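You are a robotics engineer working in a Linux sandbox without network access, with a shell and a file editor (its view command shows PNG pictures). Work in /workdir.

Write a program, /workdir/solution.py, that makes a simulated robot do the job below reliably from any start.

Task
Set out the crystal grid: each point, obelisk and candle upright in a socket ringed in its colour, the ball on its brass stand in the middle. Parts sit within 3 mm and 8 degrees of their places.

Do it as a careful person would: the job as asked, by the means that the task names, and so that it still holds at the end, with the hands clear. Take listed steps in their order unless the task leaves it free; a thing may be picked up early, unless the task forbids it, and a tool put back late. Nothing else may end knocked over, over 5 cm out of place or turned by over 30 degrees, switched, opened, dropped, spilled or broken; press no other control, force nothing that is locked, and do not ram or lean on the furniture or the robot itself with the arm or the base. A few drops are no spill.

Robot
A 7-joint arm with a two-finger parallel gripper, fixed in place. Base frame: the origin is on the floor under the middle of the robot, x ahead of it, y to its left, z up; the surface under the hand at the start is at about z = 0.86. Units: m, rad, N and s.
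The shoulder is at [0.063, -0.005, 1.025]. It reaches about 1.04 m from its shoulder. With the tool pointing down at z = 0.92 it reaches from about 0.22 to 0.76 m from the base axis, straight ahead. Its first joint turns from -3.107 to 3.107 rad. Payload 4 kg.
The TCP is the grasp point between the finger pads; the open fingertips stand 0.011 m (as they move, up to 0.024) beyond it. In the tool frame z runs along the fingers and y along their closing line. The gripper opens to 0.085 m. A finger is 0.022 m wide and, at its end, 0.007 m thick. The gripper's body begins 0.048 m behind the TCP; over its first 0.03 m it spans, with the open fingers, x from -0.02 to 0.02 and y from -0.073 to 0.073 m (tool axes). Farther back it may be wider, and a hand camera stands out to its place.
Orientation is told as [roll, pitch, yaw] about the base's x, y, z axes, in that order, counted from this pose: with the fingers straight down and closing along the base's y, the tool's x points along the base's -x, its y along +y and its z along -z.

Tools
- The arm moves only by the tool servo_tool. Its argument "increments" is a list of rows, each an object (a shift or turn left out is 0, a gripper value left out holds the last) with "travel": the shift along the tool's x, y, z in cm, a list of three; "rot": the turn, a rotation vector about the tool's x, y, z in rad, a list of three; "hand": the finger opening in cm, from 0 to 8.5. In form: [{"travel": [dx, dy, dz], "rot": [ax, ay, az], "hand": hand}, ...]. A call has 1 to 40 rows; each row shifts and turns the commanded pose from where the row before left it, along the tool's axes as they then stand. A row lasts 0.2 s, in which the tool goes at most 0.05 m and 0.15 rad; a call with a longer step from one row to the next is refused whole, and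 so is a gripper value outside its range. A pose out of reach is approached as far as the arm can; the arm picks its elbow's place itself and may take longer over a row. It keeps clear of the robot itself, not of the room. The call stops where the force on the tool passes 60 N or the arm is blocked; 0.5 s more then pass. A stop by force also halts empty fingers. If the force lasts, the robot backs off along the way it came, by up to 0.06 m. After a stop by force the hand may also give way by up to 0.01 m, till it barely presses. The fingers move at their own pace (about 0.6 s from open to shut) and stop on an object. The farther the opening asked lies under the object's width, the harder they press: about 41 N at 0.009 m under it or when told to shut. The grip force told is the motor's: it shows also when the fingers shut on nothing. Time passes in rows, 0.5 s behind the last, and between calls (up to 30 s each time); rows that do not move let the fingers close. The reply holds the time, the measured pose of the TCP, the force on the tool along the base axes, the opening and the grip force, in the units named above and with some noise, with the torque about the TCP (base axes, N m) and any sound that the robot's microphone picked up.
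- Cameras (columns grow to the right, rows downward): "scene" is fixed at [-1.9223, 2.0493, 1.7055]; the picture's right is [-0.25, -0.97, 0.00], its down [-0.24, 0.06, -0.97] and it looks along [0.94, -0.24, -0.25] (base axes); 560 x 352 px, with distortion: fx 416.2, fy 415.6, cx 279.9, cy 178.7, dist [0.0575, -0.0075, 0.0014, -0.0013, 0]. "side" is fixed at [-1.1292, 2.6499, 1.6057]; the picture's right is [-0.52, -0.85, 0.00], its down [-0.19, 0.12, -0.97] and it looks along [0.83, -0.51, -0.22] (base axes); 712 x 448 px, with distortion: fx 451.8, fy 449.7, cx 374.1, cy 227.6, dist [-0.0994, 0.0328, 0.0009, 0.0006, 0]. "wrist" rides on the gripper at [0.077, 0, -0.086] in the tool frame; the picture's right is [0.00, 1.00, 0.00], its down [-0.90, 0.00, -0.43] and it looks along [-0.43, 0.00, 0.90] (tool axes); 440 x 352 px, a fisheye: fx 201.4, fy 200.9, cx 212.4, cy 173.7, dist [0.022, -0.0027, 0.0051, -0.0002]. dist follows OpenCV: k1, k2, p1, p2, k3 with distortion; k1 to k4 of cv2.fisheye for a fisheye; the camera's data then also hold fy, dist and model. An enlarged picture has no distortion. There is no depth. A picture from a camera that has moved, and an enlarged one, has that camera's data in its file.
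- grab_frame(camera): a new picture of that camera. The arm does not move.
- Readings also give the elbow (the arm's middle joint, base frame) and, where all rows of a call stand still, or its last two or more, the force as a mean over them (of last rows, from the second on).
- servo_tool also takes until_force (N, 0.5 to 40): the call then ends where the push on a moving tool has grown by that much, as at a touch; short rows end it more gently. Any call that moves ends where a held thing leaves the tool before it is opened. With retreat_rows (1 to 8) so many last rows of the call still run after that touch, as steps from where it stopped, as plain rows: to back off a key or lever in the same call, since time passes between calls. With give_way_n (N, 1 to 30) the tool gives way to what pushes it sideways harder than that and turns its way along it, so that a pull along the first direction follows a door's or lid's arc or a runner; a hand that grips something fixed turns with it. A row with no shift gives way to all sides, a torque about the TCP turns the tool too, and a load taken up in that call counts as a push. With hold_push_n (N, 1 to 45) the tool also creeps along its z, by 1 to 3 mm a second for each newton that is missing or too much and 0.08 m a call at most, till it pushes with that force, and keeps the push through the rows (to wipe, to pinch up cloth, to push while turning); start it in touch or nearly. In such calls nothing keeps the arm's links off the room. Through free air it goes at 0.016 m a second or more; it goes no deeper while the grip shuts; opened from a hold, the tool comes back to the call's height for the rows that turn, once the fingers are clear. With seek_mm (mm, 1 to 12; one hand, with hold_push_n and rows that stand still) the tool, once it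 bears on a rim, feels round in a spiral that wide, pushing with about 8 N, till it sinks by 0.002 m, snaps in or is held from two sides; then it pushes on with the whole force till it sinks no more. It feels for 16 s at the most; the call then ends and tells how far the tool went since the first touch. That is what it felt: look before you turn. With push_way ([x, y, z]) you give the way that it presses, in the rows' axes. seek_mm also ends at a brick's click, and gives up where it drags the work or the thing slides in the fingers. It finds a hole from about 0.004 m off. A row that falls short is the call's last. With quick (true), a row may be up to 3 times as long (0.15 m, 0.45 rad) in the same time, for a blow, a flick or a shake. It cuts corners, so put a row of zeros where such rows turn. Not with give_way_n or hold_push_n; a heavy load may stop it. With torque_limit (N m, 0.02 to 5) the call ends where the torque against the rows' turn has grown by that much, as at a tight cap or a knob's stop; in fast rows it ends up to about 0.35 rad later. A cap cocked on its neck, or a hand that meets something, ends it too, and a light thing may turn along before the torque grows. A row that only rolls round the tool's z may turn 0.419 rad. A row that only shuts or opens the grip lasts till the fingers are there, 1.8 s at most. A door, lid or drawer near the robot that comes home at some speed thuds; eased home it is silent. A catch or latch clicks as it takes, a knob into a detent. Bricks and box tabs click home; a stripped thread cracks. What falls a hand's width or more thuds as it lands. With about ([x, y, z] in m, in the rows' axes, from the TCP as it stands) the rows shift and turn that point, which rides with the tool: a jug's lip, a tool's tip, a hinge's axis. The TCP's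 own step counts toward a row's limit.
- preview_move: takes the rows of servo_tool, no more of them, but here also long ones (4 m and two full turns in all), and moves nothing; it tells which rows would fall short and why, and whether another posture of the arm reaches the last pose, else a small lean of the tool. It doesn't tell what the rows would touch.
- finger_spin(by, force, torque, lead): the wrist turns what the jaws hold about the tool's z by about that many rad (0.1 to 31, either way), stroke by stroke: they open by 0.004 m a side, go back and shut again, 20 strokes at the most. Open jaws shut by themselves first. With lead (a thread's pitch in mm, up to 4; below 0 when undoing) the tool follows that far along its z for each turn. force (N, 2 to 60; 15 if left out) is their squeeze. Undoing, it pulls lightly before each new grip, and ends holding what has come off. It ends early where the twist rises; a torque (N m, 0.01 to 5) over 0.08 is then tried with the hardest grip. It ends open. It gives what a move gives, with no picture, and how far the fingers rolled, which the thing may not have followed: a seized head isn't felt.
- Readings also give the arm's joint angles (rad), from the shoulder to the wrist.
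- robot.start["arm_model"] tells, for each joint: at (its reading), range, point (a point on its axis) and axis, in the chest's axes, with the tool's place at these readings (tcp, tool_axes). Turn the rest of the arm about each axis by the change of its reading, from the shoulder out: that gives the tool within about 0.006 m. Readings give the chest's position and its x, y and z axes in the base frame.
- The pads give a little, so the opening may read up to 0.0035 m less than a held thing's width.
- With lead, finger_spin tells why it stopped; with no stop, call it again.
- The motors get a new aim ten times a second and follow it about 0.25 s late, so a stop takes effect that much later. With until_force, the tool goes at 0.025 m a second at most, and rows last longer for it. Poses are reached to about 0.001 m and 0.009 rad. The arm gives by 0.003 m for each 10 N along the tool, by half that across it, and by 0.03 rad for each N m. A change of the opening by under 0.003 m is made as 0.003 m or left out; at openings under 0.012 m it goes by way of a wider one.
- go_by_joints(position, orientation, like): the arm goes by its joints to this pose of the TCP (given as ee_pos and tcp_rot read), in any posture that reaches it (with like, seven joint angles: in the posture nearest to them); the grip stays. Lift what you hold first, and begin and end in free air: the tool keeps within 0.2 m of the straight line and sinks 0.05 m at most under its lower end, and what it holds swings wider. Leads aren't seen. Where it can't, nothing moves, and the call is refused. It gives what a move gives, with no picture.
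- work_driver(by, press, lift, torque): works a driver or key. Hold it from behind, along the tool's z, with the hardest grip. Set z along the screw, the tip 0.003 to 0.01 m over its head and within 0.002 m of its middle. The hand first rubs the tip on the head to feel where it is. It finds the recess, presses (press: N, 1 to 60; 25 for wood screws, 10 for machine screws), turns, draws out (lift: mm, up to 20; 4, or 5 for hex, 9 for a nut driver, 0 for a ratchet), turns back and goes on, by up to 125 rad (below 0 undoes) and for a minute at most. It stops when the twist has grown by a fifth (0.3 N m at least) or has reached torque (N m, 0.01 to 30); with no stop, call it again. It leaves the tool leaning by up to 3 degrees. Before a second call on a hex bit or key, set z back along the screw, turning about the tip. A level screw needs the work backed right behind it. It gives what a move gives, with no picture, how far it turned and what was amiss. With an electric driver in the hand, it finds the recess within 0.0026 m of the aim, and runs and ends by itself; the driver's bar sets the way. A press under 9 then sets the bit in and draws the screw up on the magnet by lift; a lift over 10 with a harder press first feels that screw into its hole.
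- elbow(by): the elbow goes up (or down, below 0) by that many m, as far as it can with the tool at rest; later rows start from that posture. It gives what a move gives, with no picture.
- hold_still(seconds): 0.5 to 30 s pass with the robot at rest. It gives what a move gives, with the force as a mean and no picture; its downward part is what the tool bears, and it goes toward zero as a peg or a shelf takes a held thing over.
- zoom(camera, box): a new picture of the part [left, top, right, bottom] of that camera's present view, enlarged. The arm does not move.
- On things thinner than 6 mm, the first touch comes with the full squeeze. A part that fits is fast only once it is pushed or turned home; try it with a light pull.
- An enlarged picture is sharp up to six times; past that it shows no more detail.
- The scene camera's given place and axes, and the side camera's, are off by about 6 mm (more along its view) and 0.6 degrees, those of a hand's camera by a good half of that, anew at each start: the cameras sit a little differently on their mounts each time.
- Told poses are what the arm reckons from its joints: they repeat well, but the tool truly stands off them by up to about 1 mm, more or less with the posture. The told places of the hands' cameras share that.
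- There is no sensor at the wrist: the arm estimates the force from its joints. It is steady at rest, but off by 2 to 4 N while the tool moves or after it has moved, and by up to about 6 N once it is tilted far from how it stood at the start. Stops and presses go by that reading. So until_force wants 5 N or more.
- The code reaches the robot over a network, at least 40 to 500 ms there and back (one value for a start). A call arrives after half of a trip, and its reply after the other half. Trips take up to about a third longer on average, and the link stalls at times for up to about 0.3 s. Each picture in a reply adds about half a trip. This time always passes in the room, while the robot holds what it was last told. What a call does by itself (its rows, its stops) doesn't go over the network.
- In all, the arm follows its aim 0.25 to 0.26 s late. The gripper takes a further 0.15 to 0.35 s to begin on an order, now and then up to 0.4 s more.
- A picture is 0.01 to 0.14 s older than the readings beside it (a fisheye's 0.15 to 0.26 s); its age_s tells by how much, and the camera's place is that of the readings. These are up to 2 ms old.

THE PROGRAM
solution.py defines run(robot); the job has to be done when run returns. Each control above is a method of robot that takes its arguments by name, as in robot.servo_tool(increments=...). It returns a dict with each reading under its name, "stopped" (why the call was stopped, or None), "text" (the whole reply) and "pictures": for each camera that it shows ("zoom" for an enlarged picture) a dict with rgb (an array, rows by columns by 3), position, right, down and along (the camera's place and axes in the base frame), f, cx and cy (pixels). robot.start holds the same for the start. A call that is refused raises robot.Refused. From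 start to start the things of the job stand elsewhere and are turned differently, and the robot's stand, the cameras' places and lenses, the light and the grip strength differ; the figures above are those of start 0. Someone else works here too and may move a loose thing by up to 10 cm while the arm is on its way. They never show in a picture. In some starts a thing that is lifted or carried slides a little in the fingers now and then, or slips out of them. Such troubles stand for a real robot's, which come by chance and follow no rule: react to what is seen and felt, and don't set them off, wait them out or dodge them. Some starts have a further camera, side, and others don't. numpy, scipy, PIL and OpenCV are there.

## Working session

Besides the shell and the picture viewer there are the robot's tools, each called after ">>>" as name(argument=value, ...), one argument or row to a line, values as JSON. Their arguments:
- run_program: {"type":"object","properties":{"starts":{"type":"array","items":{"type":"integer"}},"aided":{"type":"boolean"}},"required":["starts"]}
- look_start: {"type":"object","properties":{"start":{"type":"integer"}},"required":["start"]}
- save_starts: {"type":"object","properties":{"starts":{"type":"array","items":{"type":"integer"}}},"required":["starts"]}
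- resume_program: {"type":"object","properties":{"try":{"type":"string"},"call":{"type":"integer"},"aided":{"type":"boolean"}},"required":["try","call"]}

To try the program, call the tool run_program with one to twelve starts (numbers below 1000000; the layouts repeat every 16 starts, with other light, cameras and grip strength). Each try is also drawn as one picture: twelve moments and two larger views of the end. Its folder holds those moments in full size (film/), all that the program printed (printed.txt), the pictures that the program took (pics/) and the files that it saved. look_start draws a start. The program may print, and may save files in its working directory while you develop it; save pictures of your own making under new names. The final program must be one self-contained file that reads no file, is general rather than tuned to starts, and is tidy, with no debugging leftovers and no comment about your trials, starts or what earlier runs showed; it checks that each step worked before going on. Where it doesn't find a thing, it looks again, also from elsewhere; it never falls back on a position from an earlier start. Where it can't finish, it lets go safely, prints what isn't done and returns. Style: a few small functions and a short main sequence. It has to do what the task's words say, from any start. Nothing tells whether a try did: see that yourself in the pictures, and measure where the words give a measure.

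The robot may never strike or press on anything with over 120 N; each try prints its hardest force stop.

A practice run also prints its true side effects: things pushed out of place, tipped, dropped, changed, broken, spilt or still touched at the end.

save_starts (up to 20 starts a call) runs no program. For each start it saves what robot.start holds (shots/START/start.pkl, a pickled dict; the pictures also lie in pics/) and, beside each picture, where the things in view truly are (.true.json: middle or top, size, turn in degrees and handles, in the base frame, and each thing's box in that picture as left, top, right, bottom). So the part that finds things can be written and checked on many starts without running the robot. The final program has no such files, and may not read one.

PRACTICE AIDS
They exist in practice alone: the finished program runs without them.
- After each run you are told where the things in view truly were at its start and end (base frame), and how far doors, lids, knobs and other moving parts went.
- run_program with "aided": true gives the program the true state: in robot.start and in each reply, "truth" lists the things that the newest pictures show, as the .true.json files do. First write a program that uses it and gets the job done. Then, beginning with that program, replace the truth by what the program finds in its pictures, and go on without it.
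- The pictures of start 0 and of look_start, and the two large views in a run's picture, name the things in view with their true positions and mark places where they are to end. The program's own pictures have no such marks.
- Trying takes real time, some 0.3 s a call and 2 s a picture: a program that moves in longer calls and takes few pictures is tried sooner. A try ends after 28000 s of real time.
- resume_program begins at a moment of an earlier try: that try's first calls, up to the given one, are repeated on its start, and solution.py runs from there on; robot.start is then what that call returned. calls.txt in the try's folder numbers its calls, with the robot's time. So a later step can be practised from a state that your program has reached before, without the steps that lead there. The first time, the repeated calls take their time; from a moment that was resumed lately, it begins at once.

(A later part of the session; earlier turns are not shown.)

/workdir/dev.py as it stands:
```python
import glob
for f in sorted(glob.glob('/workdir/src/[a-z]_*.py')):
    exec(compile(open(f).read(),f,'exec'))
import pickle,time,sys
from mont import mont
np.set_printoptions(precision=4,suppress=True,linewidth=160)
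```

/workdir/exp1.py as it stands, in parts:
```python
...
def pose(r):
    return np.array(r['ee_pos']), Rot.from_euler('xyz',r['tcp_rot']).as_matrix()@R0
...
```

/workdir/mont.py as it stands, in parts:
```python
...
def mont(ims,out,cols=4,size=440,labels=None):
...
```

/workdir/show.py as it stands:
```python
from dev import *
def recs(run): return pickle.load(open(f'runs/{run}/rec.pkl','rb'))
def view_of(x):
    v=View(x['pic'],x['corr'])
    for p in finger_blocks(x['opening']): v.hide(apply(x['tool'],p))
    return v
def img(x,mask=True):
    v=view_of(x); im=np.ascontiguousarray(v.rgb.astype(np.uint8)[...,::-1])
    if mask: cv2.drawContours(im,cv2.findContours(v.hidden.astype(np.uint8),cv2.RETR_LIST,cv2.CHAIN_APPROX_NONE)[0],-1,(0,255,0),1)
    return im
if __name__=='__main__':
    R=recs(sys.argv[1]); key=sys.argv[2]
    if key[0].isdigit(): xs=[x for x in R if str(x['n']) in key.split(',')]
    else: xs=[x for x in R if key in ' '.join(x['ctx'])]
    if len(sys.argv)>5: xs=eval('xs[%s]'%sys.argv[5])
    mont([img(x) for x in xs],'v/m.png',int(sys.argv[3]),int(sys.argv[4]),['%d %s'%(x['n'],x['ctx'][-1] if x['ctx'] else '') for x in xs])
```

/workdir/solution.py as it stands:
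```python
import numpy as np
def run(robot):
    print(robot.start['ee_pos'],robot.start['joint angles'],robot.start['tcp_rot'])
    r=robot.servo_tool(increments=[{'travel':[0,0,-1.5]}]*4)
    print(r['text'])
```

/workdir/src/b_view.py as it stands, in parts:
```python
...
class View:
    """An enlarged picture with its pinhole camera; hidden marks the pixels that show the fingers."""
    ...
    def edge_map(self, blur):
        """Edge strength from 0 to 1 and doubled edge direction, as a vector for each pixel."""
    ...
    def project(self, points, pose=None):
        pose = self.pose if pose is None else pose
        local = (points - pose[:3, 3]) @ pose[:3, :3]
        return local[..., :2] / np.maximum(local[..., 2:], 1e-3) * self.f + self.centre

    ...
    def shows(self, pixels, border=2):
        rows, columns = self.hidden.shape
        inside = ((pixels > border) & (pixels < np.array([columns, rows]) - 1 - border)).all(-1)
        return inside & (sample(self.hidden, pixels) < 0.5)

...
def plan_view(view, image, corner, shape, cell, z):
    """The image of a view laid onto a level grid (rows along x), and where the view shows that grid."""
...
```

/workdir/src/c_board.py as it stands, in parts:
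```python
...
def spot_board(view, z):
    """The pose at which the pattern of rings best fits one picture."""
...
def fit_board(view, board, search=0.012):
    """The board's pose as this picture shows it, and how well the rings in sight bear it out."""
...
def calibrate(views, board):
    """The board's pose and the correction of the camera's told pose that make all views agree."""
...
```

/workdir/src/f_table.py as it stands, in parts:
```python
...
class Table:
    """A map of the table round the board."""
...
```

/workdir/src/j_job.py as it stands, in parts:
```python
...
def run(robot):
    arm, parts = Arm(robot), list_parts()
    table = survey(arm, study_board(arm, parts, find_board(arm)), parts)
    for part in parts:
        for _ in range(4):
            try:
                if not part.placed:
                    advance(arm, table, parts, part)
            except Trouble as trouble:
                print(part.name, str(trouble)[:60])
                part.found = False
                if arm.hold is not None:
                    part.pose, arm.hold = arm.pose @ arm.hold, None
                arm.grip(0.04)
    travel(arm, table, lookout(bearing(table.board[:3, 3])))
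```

```bash
cd /workdir && python - <<'EOF'
from show import *
R=recs('009_start7')
print([x['n'] for x in R if any(t['name']=='ball stand' for t in x['truth'] or [])], R[-1]['n'])
xs=[x for x in R if x['n']>270 and view_of(x).shows(view_of(x).project(np.array([0.556,-0.072,0.874])),30)]
print([x['n'] for x in xs])
ys=[x for x in R if x['n']<76 and x['n']>20 and view_of(x).shows(view_of(x).project(np.array([0.556,-0.072,0.874])),30)]
mont([img(x) for x in ys[:4]+xs[:2]+xs[-2:]],'v/m.png',4,400,[str(x['n']) for x in ys[:4]+xs[:2]+xs[-2:]])
EOF
awk '/> advance:stand/{n++} n>=2' runs/009_start7/log.txt | grep -v "^> [^a]" | grep -v "8.5  p\|zoom" | sed -e "s/  */ /g" | cut -c1-220 | head -32
```

```text
[4, 5, 6, 8, 10, 12, 15, 17, 19, 20, 21, 23, 25, 27, 29, 31, 33, 35, 37, 39, 41, 43, 45, 47, 49, 51, 53, 55, 57, 59, 61, 63, 65, 67, 69, 71, 73, 81, 87, 89, 96, 102, 104, 112, 114, 116, 118, 121, 123, 125, 127, 130, 132, 134, 136, 139, 146, 152, 154, 161, 167, 169, 176, 182, 184, 191, 197, 199, 206, 212, 214, 221, 227, 229, 236, 242, 245, 252, 258, 260, 267, 273, 276, 278, 280, 282, 284, 286, 288, 290, 292, 294, 296, 298, 300, 302, 304, 306, 308, 310, 312, 314, 316, 318, 320, 322, 324, 326, 328, 331, 333, 335, 337, 339, 341, 343, 345, 347, 349, 351, 353, 355, 357, 359, 361, 363, 365, 367, 369, 371, 373, 375, 377, 379, 381, 383, 385] 385
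[282, 292, 294, 296, 298, 337, 347, 349, 351, 353, 355, 385]
> advance:stand
< find_parts 25.8s citr [660. 439.] 0.64 LYING; stan [554. -72.] 0.35 LYING; ball [ 632. -224.] 0.93
< search 26.5s 
< choose_move 0.1s cost 8.85 tilt 0 q[-0.14 0.6 0. 1.56 -0. 0.98 0.29] goalq[ 0.61 0.81 0. 1.14 -0. 1.19 -1.57]
 #384 t751 servo n27 5.8 p [552.6 -72.9 978.7] err [-1.42 -0.83 0.73] F [-1.3 2. 0.4] open 58.4 g 0.1 q1 -0.23 
< close_look 0.1s True true d[-1.86 -0.21 0.1 ] tilt 89
< choose_move 0.1s cost 8.84 tilt 0 q[-0.15 0.6 0. 1.56 -0. 0.98 0.27] goalq[ 0.61 0.81 0. 1.14 -0. 1.19 -1.57]
 #386 t752 servo n1 p [552. -72.7 985.4] err [-2.02 -0.63 0.91] F [-1.1 1. 1.4] open 58.4 g 0.1 q1 -0.23 
 #387 t753 servo n3 4.3999999999999995 p [552.1 -72.7 985.7] err [-2.04 -0.49 1.21] F [-0.5 0.2 0.5] open 44.4 g 0.1 q1 -0.23 
 #388 t758 servo n5 {'until_force': 10} p [552.9 -73.3 888.8] err [-1.24 -1.09 0.83] F [-0.9 0.6 0.3] open 44.4 g 0.1 q1 -0.22 
 #389 t759 servo n1 0 p [552.9 -73.5 888.6] err [-1.24 -1.29 0.63] F [-0.9 0.6 0.4] open 27.6 g 29.7 q1 -0.22 
< pick_up 0.0s [20.37 -0.04 14.53] r[ 0.1 -90.11 -0.26]
 #390 t761 servo n6 p [552.4 -72.2 994.1] err [-1.74 0.01 0.48] F [-0.9 0.8 -1.3] open 27.6 g 30.3 q1 -0.22 
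 #391 t770 servo n40 p [ 614.2 252.3 1314.7] err [-0.33 0.69 -1.28] F [-1.9 0.6 -6.8] open 27.6 g 29.2 q1 1.00 
 #392 t773 servo n11 p [ 546. 346.6 1314. ] err [-0.42 1.48 -1.31] F [-2.4 0.9 -8.5] open 27.6 g 29.8 q1 1.14 
 #393 t779 servo n23 {'until_force': 10} p [ 541.4 344.3 1204.7] err [ -5.02 -0.82 335.09] F [-2. 1. -7.1] open 27.6 g 29.4 q1 1.14 stopped in row 7: the arm was blocked (hand on something outside)
 TEXT the wrist leant on something, up to 57 N | hardest press of base, trunk or arm so far: 51 N | stops so far: 1 | stopped in row 7: the arm was blocked (hand on something outside); the commanded pose is now the measu
 #394 t784 servo n40 {'until_force': 6} p [ 535.6 342.7 1204.8] err [-6.37 -1.69 40. ] F [ 0.1 -0.2 -13.2] open 27.6 g 29.7 q1 1.13 stopped in row 22: the arm was blocked (hand on something outside)
 TEXT the wrist leant on something, up to 66 N | hardest press of base, trunk or arm so far: 64 N | stops so far: 2 | stopped in row 22: the arm was blocked (hand on something outside); the commanded pose is now the meas
 #395 t785 servo n1 4.3999999999999995 p [ 535.2 342.5 1204.7] err [-0.4 -0.2 -0.1] F [-2.3 -0.1 -6.8] open 44.0 g 0.1 q1 1.14 
< advance 27.0s 
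> advance:stand
< choose_move 0.2s cost 1.95 tilt 50 q[ 1.01 1.06 0. 0.98 0.78 1.54 -2.18] goalq[-0.14 0.85 0. 1.3 0.66 1.35 0.92]
 #396 t787 servo n6 p [ 536.7 342.1 1316.3] err [ 1.1 -0.6 -0.78] F [-2.3 1.3 -7.5] open 44.0 g 0.0 q1 1.16 
 #397 t795 servo n40 5.8 p [ 176.7 517.2 1155.4] err [-1.3 29.81 27.71] F [-0.6 -2.1 -3.4] open 58.0 g 0.0 q1 0.93 
Traceback (most recent call last):
 File "solution.py", line 1263, in run
 try: _run(_Spy(robot))
 ~~~~^^^^^^^^^^^^^
 File "solution.py", line 1182, in run
 advance(arm, table, parts, part)
 ~~~~~~~^^^^^^^^^^^^^^^^^^^^^^^^^
```

View /workdir/v/m.png

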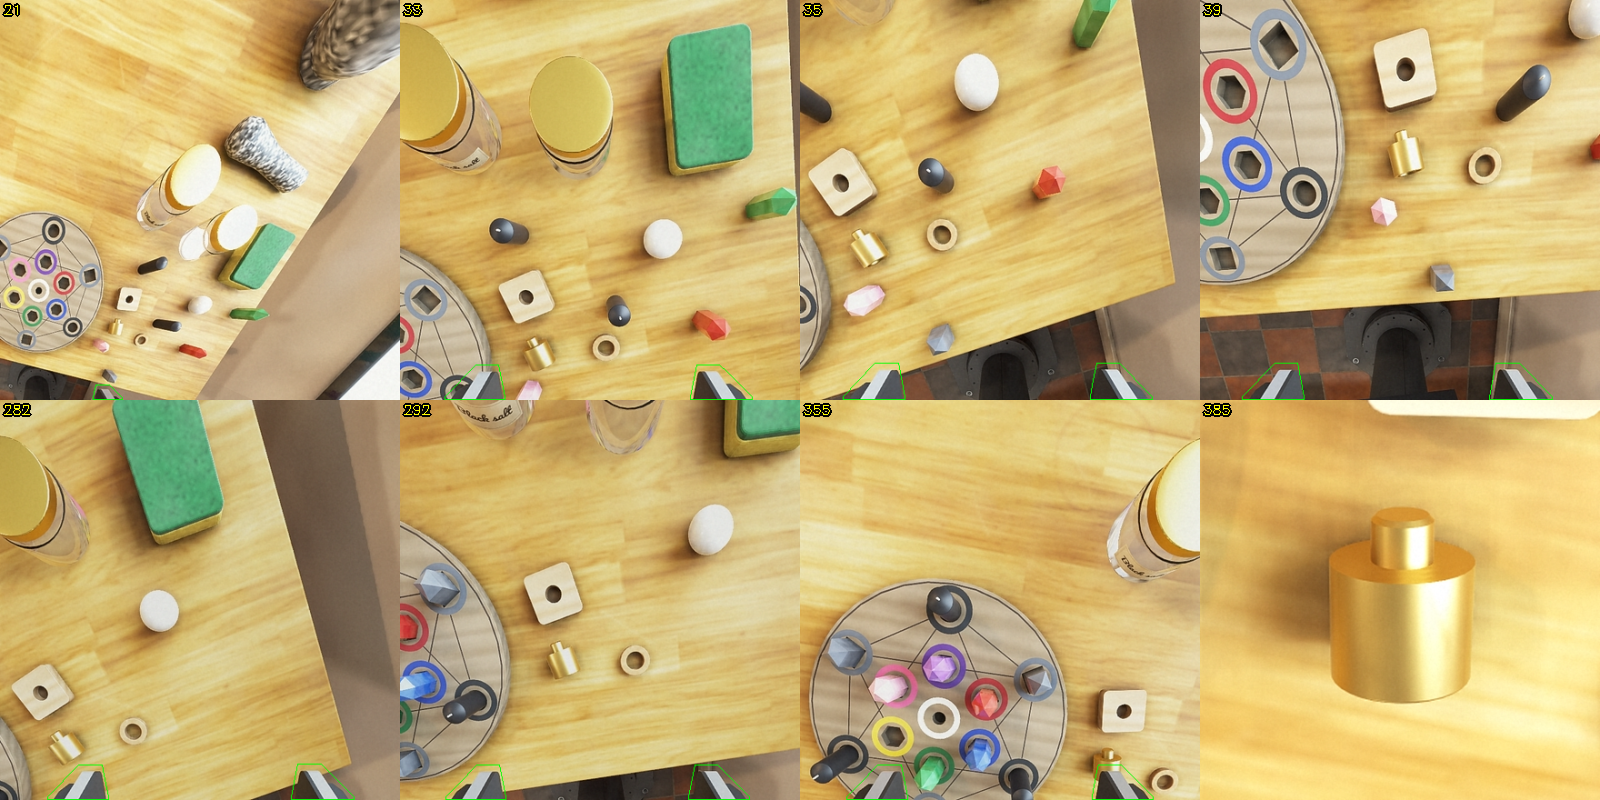

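```bash
cd /workdir && cat > t11.py <<'EOF'
from show import *
def setup(run):
    R=recs(run); corr=R[-1]['corr']
    bv=[View(x['pic']) for x in R if x['ctx']==['study_board']]
    B=calibrate(bv,fit_board(bv[1],spot_board(bv[1],0.88))[0])[0]
    sv=[]
    for x in R:
        if x['ctx'] and x['ctx'][0].startswith('advance'): break
        if not x['ctx'] or x['ctx'][0].startswith('survey'): sv.append(view_of(x))
    return R,B,sv[:3],sv[3:]
if __name__=='__main__':
  ims=[]
  for run in sys.argv[1:]:
    R,B,wide,vs=setup(run); T=Table(B,wide+vs); t0=time.time()
    cell=0.0025; N=480; corner=B[:2,3]-0.6
    imgs=[]
    for v in vs:
        e=v.edge_map(2); c,s=v.pose[:2,0]/np.linalg.norm(v.pose[:2,0]); c,s=c*c-s*s,2*c*s
        imgs.append((e@np.array([[c,s],[s,-c]])).astype(np.float32))
    H=np.arange(0,0.125,0.004); V=[]
    for h in H:
        tot=np.zeros((N,N,2),np.float32); cnt=np.zeros((N,N),np.float32)
        for v,im in zip(vs,imgs):
            a,sh=plan_view(v,im,corner,(N,N),cell,T.z+h); tot+=a*sh[...,None]; cnt+=sh
        V.append(np.linalg.norm(tot,axis=2)/(cnt+1))
    V=np.array(V); print(time.time()-t0,cnt.max())
    best=H[V.argmax(0)]; m=V.max(0)
    ims.append(cv2.cvtColor((m.clip(0,.7)/.7*255).astype(np.uint8)[::-1,::-1],cv2.COLOR_GRAY2BGR))
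    for th in (0.36,0.45):
        im=cv2.applyColorMap((best/0.125*255).astype(np.uint8),cv2.COLORMAP_JET); im[m<th]=0; ims.append(im[::-1,::-1])
    print([(t['name'],t['centre'],t['size']) for t in R[-1]['truth'] if 'jar' in t['name']][:4])
  mont([i[80:400] for i in ims],'v/m.png',3,560)
  cv2.imwrite('v/m.png',np.vstack([cv2.imread('v/m.png')[k*560:k*560+375] for k in range(len(ims)//3)]))
EOF
python t11.py 009_start4 009_start5 009_start2
```

```text
5.082391262054443 4.0
[]
5.2678139209747314 4.0
[('black salt jar lid', [0.81, 0.037, 0.942], [0.066, 0.066, 0.012])]
6.309272289276123 4.0
[]
```

View /workdir/v/m.png

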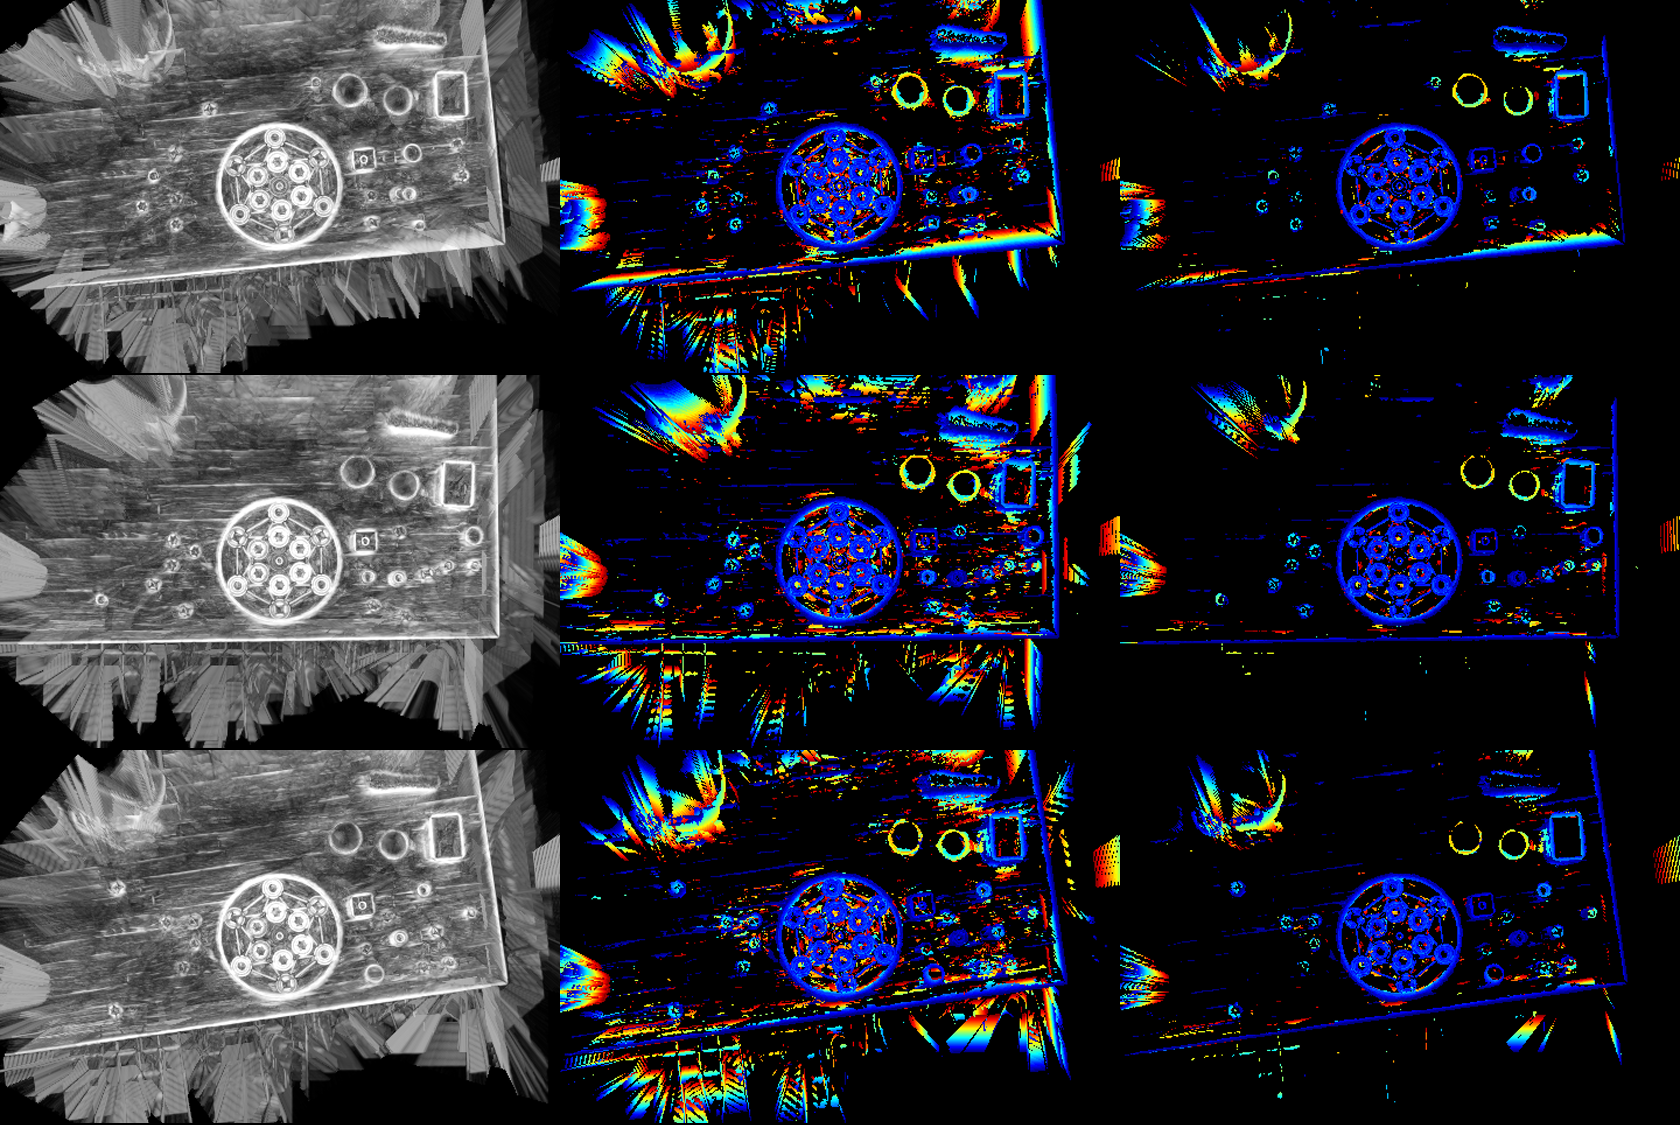

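```bash
cd /workdir && cat build.sh && wc -l src/*.py && cat src/a_geom.py src/b_view.py src/c_board.py
```

```text
#!/bin/bash
cd /workdir
cat src/[a-z]_*.py > solution.py
[ "$1" = final ] || cat devhook.py >> solution.py
python -c "import solution" && rm -f log.txt; wc -l solution.py
   72 src/a_geom.py
  121 src/b_view.py
   84 src/c_board.py
  192 src/d_shapes.py
  111 src/e_find.py
   84 src/f_table.py
  158 src/g_arm.py
   93 src/h_plan.py
  130 src/i_look.py
  144 src/j_job.py
 1189 total
"""Sets out the crystal grid: points, obelisks and candles in their sockets, the ball on its stand.

All seeing is done with enlarged pictures of the hand camera, by fitting the known shapes to their
edges.  The rings of the board calibrate that camera.  Units: m, rad, N; poses are 4 x 4 matrices.
"""
from dataclasses import dataclass, field

import cv2
import numpy as np
from scipy import ndimage
from scipy.optimize import least_squares, linear_sum_assignment
from scipy.spatial import ConvexHull, cKDTree
from scipy.spatial.transform import Rotation

UP = np.array([0.0, 0.0, 1.0])


# ---------------------------------------------------------------- geometry

def rot_z(angle):
    c, s = np.cos(angle), np.sin(angle)
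    return np.array([[c, -s, 0], [s, c, 0], [0, 0, 1]])


def rot_y(angle):
    c, s = np.cos(angle), np.sin(angle)
    return np.array([[c, 0, s], [0, 1, 0], [-s, 0, c]])


def wrap(angle):
    return (angle + np.pi) % (2 * np.pi) - np.pi


def make_pose(place, turn=np.eye(3)):
    pose = np.eye(4)
    pose[:3, :3], pose[:3, 3] = turn, place
    return pose


def shifted(pose, by):
    return make_pose(pose[:3, 3] + by, pose[:3, :3])


def step_pose(six):
    """The pose for a shift and a rotation vector."""
    return make_pose(six[:3], cv2.Rodrigues(np.asarray(six[3:], float))[0])


def apply(pose, points):
    return points @ pose[:3, :3].T + pose[:3, 3]


def turn_between(a, b):
    """The rotation vector from pose a to pose b, in a's axes."""
    return Rotation.from_matrix(a[:3, :3].T @ b[:3, :3]).as_rotvec()


def ring(radius, count, z=0.0, phase=0.0):
    angle = phase + np.arange(count) * 2 * np.pi / count
    return np.stack([radius * np.cos(angle), radius * np.sin(angle), np.full(count, z)], 1)


def grid_shifts(reach, step):
    """Level shifts on a grid, out to reach."""
    count = int(round(reach / step))
    shifts = step * np.mgrid[-count:count + 1, -count:count + 1, 0:1].reshape(3, -1).T
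    return shifts[np.linalg.norm(shifts, axis=1) <= reach + step / 2]


def unit(vectors):
    return vectors / (np.linalg.norm(vectors, axis=-1, keepdims=True) + 1e-12)


# ---------------------------------------------------------------- pictures

def sample(image, pixels):
    """The image's values at the given (column, row) places, which may have any leading shape."""
    flat = np.asarray(pixels, np.float32).reshape(-1, 2)
    padded = np.zeros((-(-len(flat) // 1024) * 1024 or 1024, 2), np.float32)
    padded[:len(flat)] = flat
    got = cv2.remap(image, padded.reshape(-1, 1024, 2), None, cv2.INTER_LINEAR, borderMode=cv2.BORDER_REPLICATE)
    return got.reshape(len(padded), -1)[:len(flat)].reshape(pixels.shape[:-1] + image.shape[2:])


def camera_pose(picture):
    axes = np.array([picture["right"], picture["down"], picture["along"]]).T
    return make_pose(picture["position"], Rotation.from_matrix(axes).as_matrix())


class View:
    """An enlarged picture with its pinhole camera; hidden marks the pixels that show the fingers."""

    def __init__(self, picture, correction=np.eye(4)):
        self.rgb = picture["rgb"].astype(np.float32)
        self.told = camera_pose(picture)
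        self.pose = self.told @ correction
        self.f, self.centre = picture["f"], np.array([picture["cx"], picture["cy"]]) - 0.5
        self.hidden = np.zeros(self.rgb.shape[:2], np.float32)
        self.floor = 0.0  # what lies under this height is sunk into the board
        self.tones = self.whitened()
        self.edge_maps = {}

    def whitened(self):
        """The colours, mixed so that wood grain, shade and noise count little and alike."""
        soft = cv2.GaussianBlur(self.rgb, (0, 0), 1.0)
        steps = np.concatenate([(soft[2::3, ::3] - soft[:-2:3, ::3]).reshape(-1, 3),
                                (soft[::3, 2::3] - soft[::3, :-2:3]).reshape(-1, 3)]) / 2
        size = np.linalg.norm(steps, axis=1)
        steps = steps[size <= np.percentile(size, 80)]
        values, axes = np.linalg.eigh(steps.T @ steps / len(steps))
        return (self.rgb @ (axes / np.sqrt(values + 0.15 * values[-1] + 0.05))).astype(np.float32)

    def edge_map(self, blur):
        """Edge strength from 0 to 1 and doubled edge direction, as a vector for each pixel."""
        if blur not in self.edge_maps:
            soft = cv2.GaussianBlur(self.tones, (0, 0), max(0.8, 0.5 * blur))
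            gx, gy = (cv2.Sobel(soft, cv2.CV_32F, dx, 1 - dx, scale=1 / 8) for dx in (1, 0))
            xx, yy, xy = (gx * gx).sum(2), (gy * gy).sum(2), (gx * gy).sum(2)
            edges = np.stack([xx - yy, 2 * xy], 2) / (xx + yy + 16 / max(1, 0.5 * blur))[..., None]
            self.edge_maps[blur] = cv2.GaussianBlur(edges, (0, 0), max(0.5, 0.7 * blur))
        return self.edge_maps[blur]

    @property
    def eye(self):
        return self.pose[:3, 3]

    def project(self, points, pose=None):
        pose = self.pose if pose is None else pose
        local = (points - pose[:3, 3]) @ pose[:3, :3]
        return local[..., :2] / np.maximum(local[..., 2:], 1e-3) * self.f + self.centre

    def scale(self, point):
        """Pixels for each metre at that point."""
        return self.f / max((point - self.eye) @ self.pose[:3, 2], 1e-3)

    def shows(self, pixels, border=2):
        rows, columns = self.hidden.shape
        inside = ((pixels > border) & (pixels < np.array([columns, rows]) - 1 - border)).all(-1)
        return inside & (sample(self.hidden, pixels) < 0.5)

    def trace(self, points, tangents):
        """Pixels and normals in the picture for points on edges."""
        pixels = self.project(points)
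        along = unit(self.project(points + 1e-4 * tangents) - pixels)
        return pixels, np.stack([along[..., 1], -along[..., 0]], -1)

    def outline(self, points):
        """The pixels inside the convex outline of these points."""
        mask = np.zeros(self.hidden.shape, np.uint8)
        cv2.fillConvexPoly(mask, cv2.convexHull(self.project(points).clip(-1e6, 1e6).round().astype(np.int32)), 1)
        return mask

    def hide(self, points, margin=0.001):
        """Leaves the pixels of a convex thing out of all fits."""
        if ((points - self.eye) @ self.pose[:3, 2]).min() > 0.01:
            size = 1 + 2 * round(margin * self.scale(points.mean(0)))
            self.hidden = np.maximum(self.hidden, cv2.dilate(self.outline(points), np.ones((size, size))))

    def edge_support(self, pixels, normals, blur):
        """How well the picture's edges run with these: 1 is perfect, and chance gives 0."""
        edges = sample(self.edge_map(blur), pixels)
        nx, ny = normals[..., 0], normals[..., 1]
        return edges[..., 0] * (nx * nx - ny * ny) + edges[..., 1] * 2 * nx * ny

    def nearest_edges(self, pixels, normals, reach):
        """The places of the best edges within reach pixels across these, and a weight for each."""
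        offsets = np.arange(-np.ceil(reach) - 3, np.ceil(reach) + 3.1, 0.5)
        along = np.stack([-normals[:, 1], normals[:, 0]], 1)
        lines = pixels[:, None] + offsets[:, None] * normals[:, None]
        profile = sum(sample(self.tones, lines + side * along[:, None]) for side in (-1.5, 0, 1.5)) / 3
        strength = 2 * np.linalg.norm(ndimage.gaussian_filter1d(profile, 1.8, axis=1, order=1), axis=2)
        before, here, after = strength[:, :-2], strength[:, 1:-1], strength[:, 2:]
        nearness = np.exp(-0.5 * (offsets[1:-1] / reach) ** 2) * (abs(offsets[1:-1]) <= reach)
        merit = (here >= before) & (here > after)
        merit = merit * np.sqrt(here) * nearness
        at = np.arange(len(pixels)), merit.argmax(1)
        curve = np.minimum(before[at] - 2 * here[at] + after[at], -1e-6)
        offset = offsets[1:-1][at[1]] + 0.25 * np.clip((before[at] - after[at]) / curve, -1, 1)
        weight = (merit[at] > 0) * here[at] ** 2 / (here[at] ** 2 + 25) * self.shows(pixels, reach)
        return pixels + offset[:, None] * normals, weight


def plan_view(view, image, corner, shape, cell, z):
    """The image of a view laid onto a level grid (rows along x), and where the view shows that grid."""
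    to_plane = np.array([[0, cell, corner[0]], [cell, 0, corner[1]], [0, 0, z]]) - np.outer(view.eye, UP)
    lens = np.array([[view.f, 0, view.centre[0]], [0, view.f, view.centre[1]], [0, 0, 1]])
    warp = lens @ view.pose[:3, :3].T @ to_plane
    flags = cv2.INTER_LINEAR | cv2.WARP_INVERSE_MAP
    rows, columns = np.ogrid[:shape[0], :shape[1]]
    ahead = warp[2, 0] * columns + warp[2, 1] * rows + warp[2, 2] > 0
    shown = cv2.warpPerspective(1 - view.hidden, warp, shape[::-1], flags=flags) > 0.99
    return cv2.warpPerspective(image, warp, shape[::-1], flags=flags, borderMode=cv2.BORDER_REPLICATE), shown & ahead


# ---------------------------------------------------------------- the board

BOARD_RADIUS, BOARD_THICKNESS = 0.129, 0.020
RING_RADII = (0.0155, 0.0213)
SOCKETS = np.vstack([ring(0.052, 6), ring(0.104, 6), np.zeros((1, 3))])


def ring_edges(board, count=24):
    """Points and tangents on both edges of all the coloured rings."""
    points = SOCKETS[:, None] + np.vstack([ring(radius, count) for radius in RING_RADII])
    tangents = np.tile(ring(1, count, phase=np.pi / 2), (2 * len(SOCKETS), 1))
    return apply(board, points.reshape(-1, 3)), tangents @ board[:3, :3].T


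def spot_board(view, z):
    """The pose at which the pattern of rings best fits one picture."""
    cell, size = 0.002, 600
    corner = view.eye[:2] - cell * size / 2
    colours, shown = plan_view(view, view.rgb, corner, (size, size), cell, z)
    distance = cell * np.hypot(*np.mgrid[-14:15, -14:15])
    band, around = abs(distance - 0.0184) < 0.0025, abs(distance - 0.0245) < 0.002
    contrast = cv2.filter2D(colours, -1, band / band.sum() - around / around.sum())
    rings = np.minimum(np.linalg.norm(contrast, axis=2), 60) * shown
    best = (-1, None)
    for yaw in np.radians(np.arange(0, 60, 2)):
        steps = np.round(SOCKETS @ rot_z(yaw).T / cell).astype(int)
        total = sum(np.roll(rings, (-dx, -dy), (0, 1)) for dx, dy, _ in steps)
        at = np.unravel_index(total.argmax(), total.shape)
        if total[at] > best[0]:
            best = total[at], make_pose([*(corner + cell * np.array(at)), z], rot_z(yaw))
    return best[1]


def match_rings(view, board, reach):
    """Ring edges as points of the board, with the pixels, normals and weights they are seen at."""
    pixels, normals = view.trace(*ring_edges(board, 48))
    found, weight = view.nearest_edges(pixels, normals, max(1.5, reach * view.scale(board[:3, 3])))
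    seen = weight > 0.3
    return ring_edges(np.eye(4), 48)[0][seen], found[seen], normals[seen], weight[seen]


def ring_misfit(view, board, matches, camera=None):
    points, found, normals, weight = matches
    return ((view.project(apply(board, points), camera) - found) * normals).sum(1) * weight


def moved_board(board, change):
    return board @ make_pose(change[:3], rot_z(change[3]))


def fit_board(view, board, search=0.012):
    """The board's pose as this picture shows it, and how well the rings in sight bear it out."""
    points, tangents = ring_edges(board)
    shifts = grid_shifts(search, 0.001)
    pixels, normals = view.project(points + shifts[:, None]), view.trace(points, tangents)[1]
    blur = max(1, round(0.001 * view.scale(board[:3, 3])))
    board = shifted(board, shifts[(view.edge_support(pixels, normals, blur) * view.shows(pixels)).sum(1).argmax()])
    for reach in (0.0028, 0.0015, 0.0007):
        matches = match_rings(view, board, reach)
        if len(matches[0]) < 30:
            return board, 0.0
        loose = np.array([0.01, 0.01, 0.003, 0.05])
        fit = least_squares(lambda x: np.r_[ring_misfit(view, moved_board(board, x * loose), matches), x],
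                            np.zeros(4), loss="cauchy", f_scale=max(0.5, 0.3 * reach * view.scale(board[:3, 3])))
        board = moved_board(board, fit.x * loose)
    pixels, normals = view.trace(*ring_edges(board, 48))
    return board, float(view.edge_support(pixels, normals, 1)[view.shows(pixels)].mean())


def calibrate(views, board):
    """The board's pose and the correction of the camera's told pose that make all views agree."""
    matches = [match_rings(view, fit_board(view, board)[0], 0.0007) for view in views]
    loose = np.array([0.03, 0.03, 0.01, 0.2, 0.003, 0.003, 0.006, 0.007, 0.007, 0.007])

    def misfit(x):
        pose, correction = moved_board(board, x[:4] * loose[:4]), step_pose(x[4:] * loose[4:])
        errors = [ring_misfit(view, pose, m, view.told @ correction) / np.sqrt(len(m[0]) + 1)
                  for view, m in zip(views, matches)]
        return np.r_[np.concatenate(errors) / 0.15, x]

    x = least_squares(misfit, np.zeros(10)).x * loose
    return moved_board(board, x[:4]), step_pose(x[4:])
```

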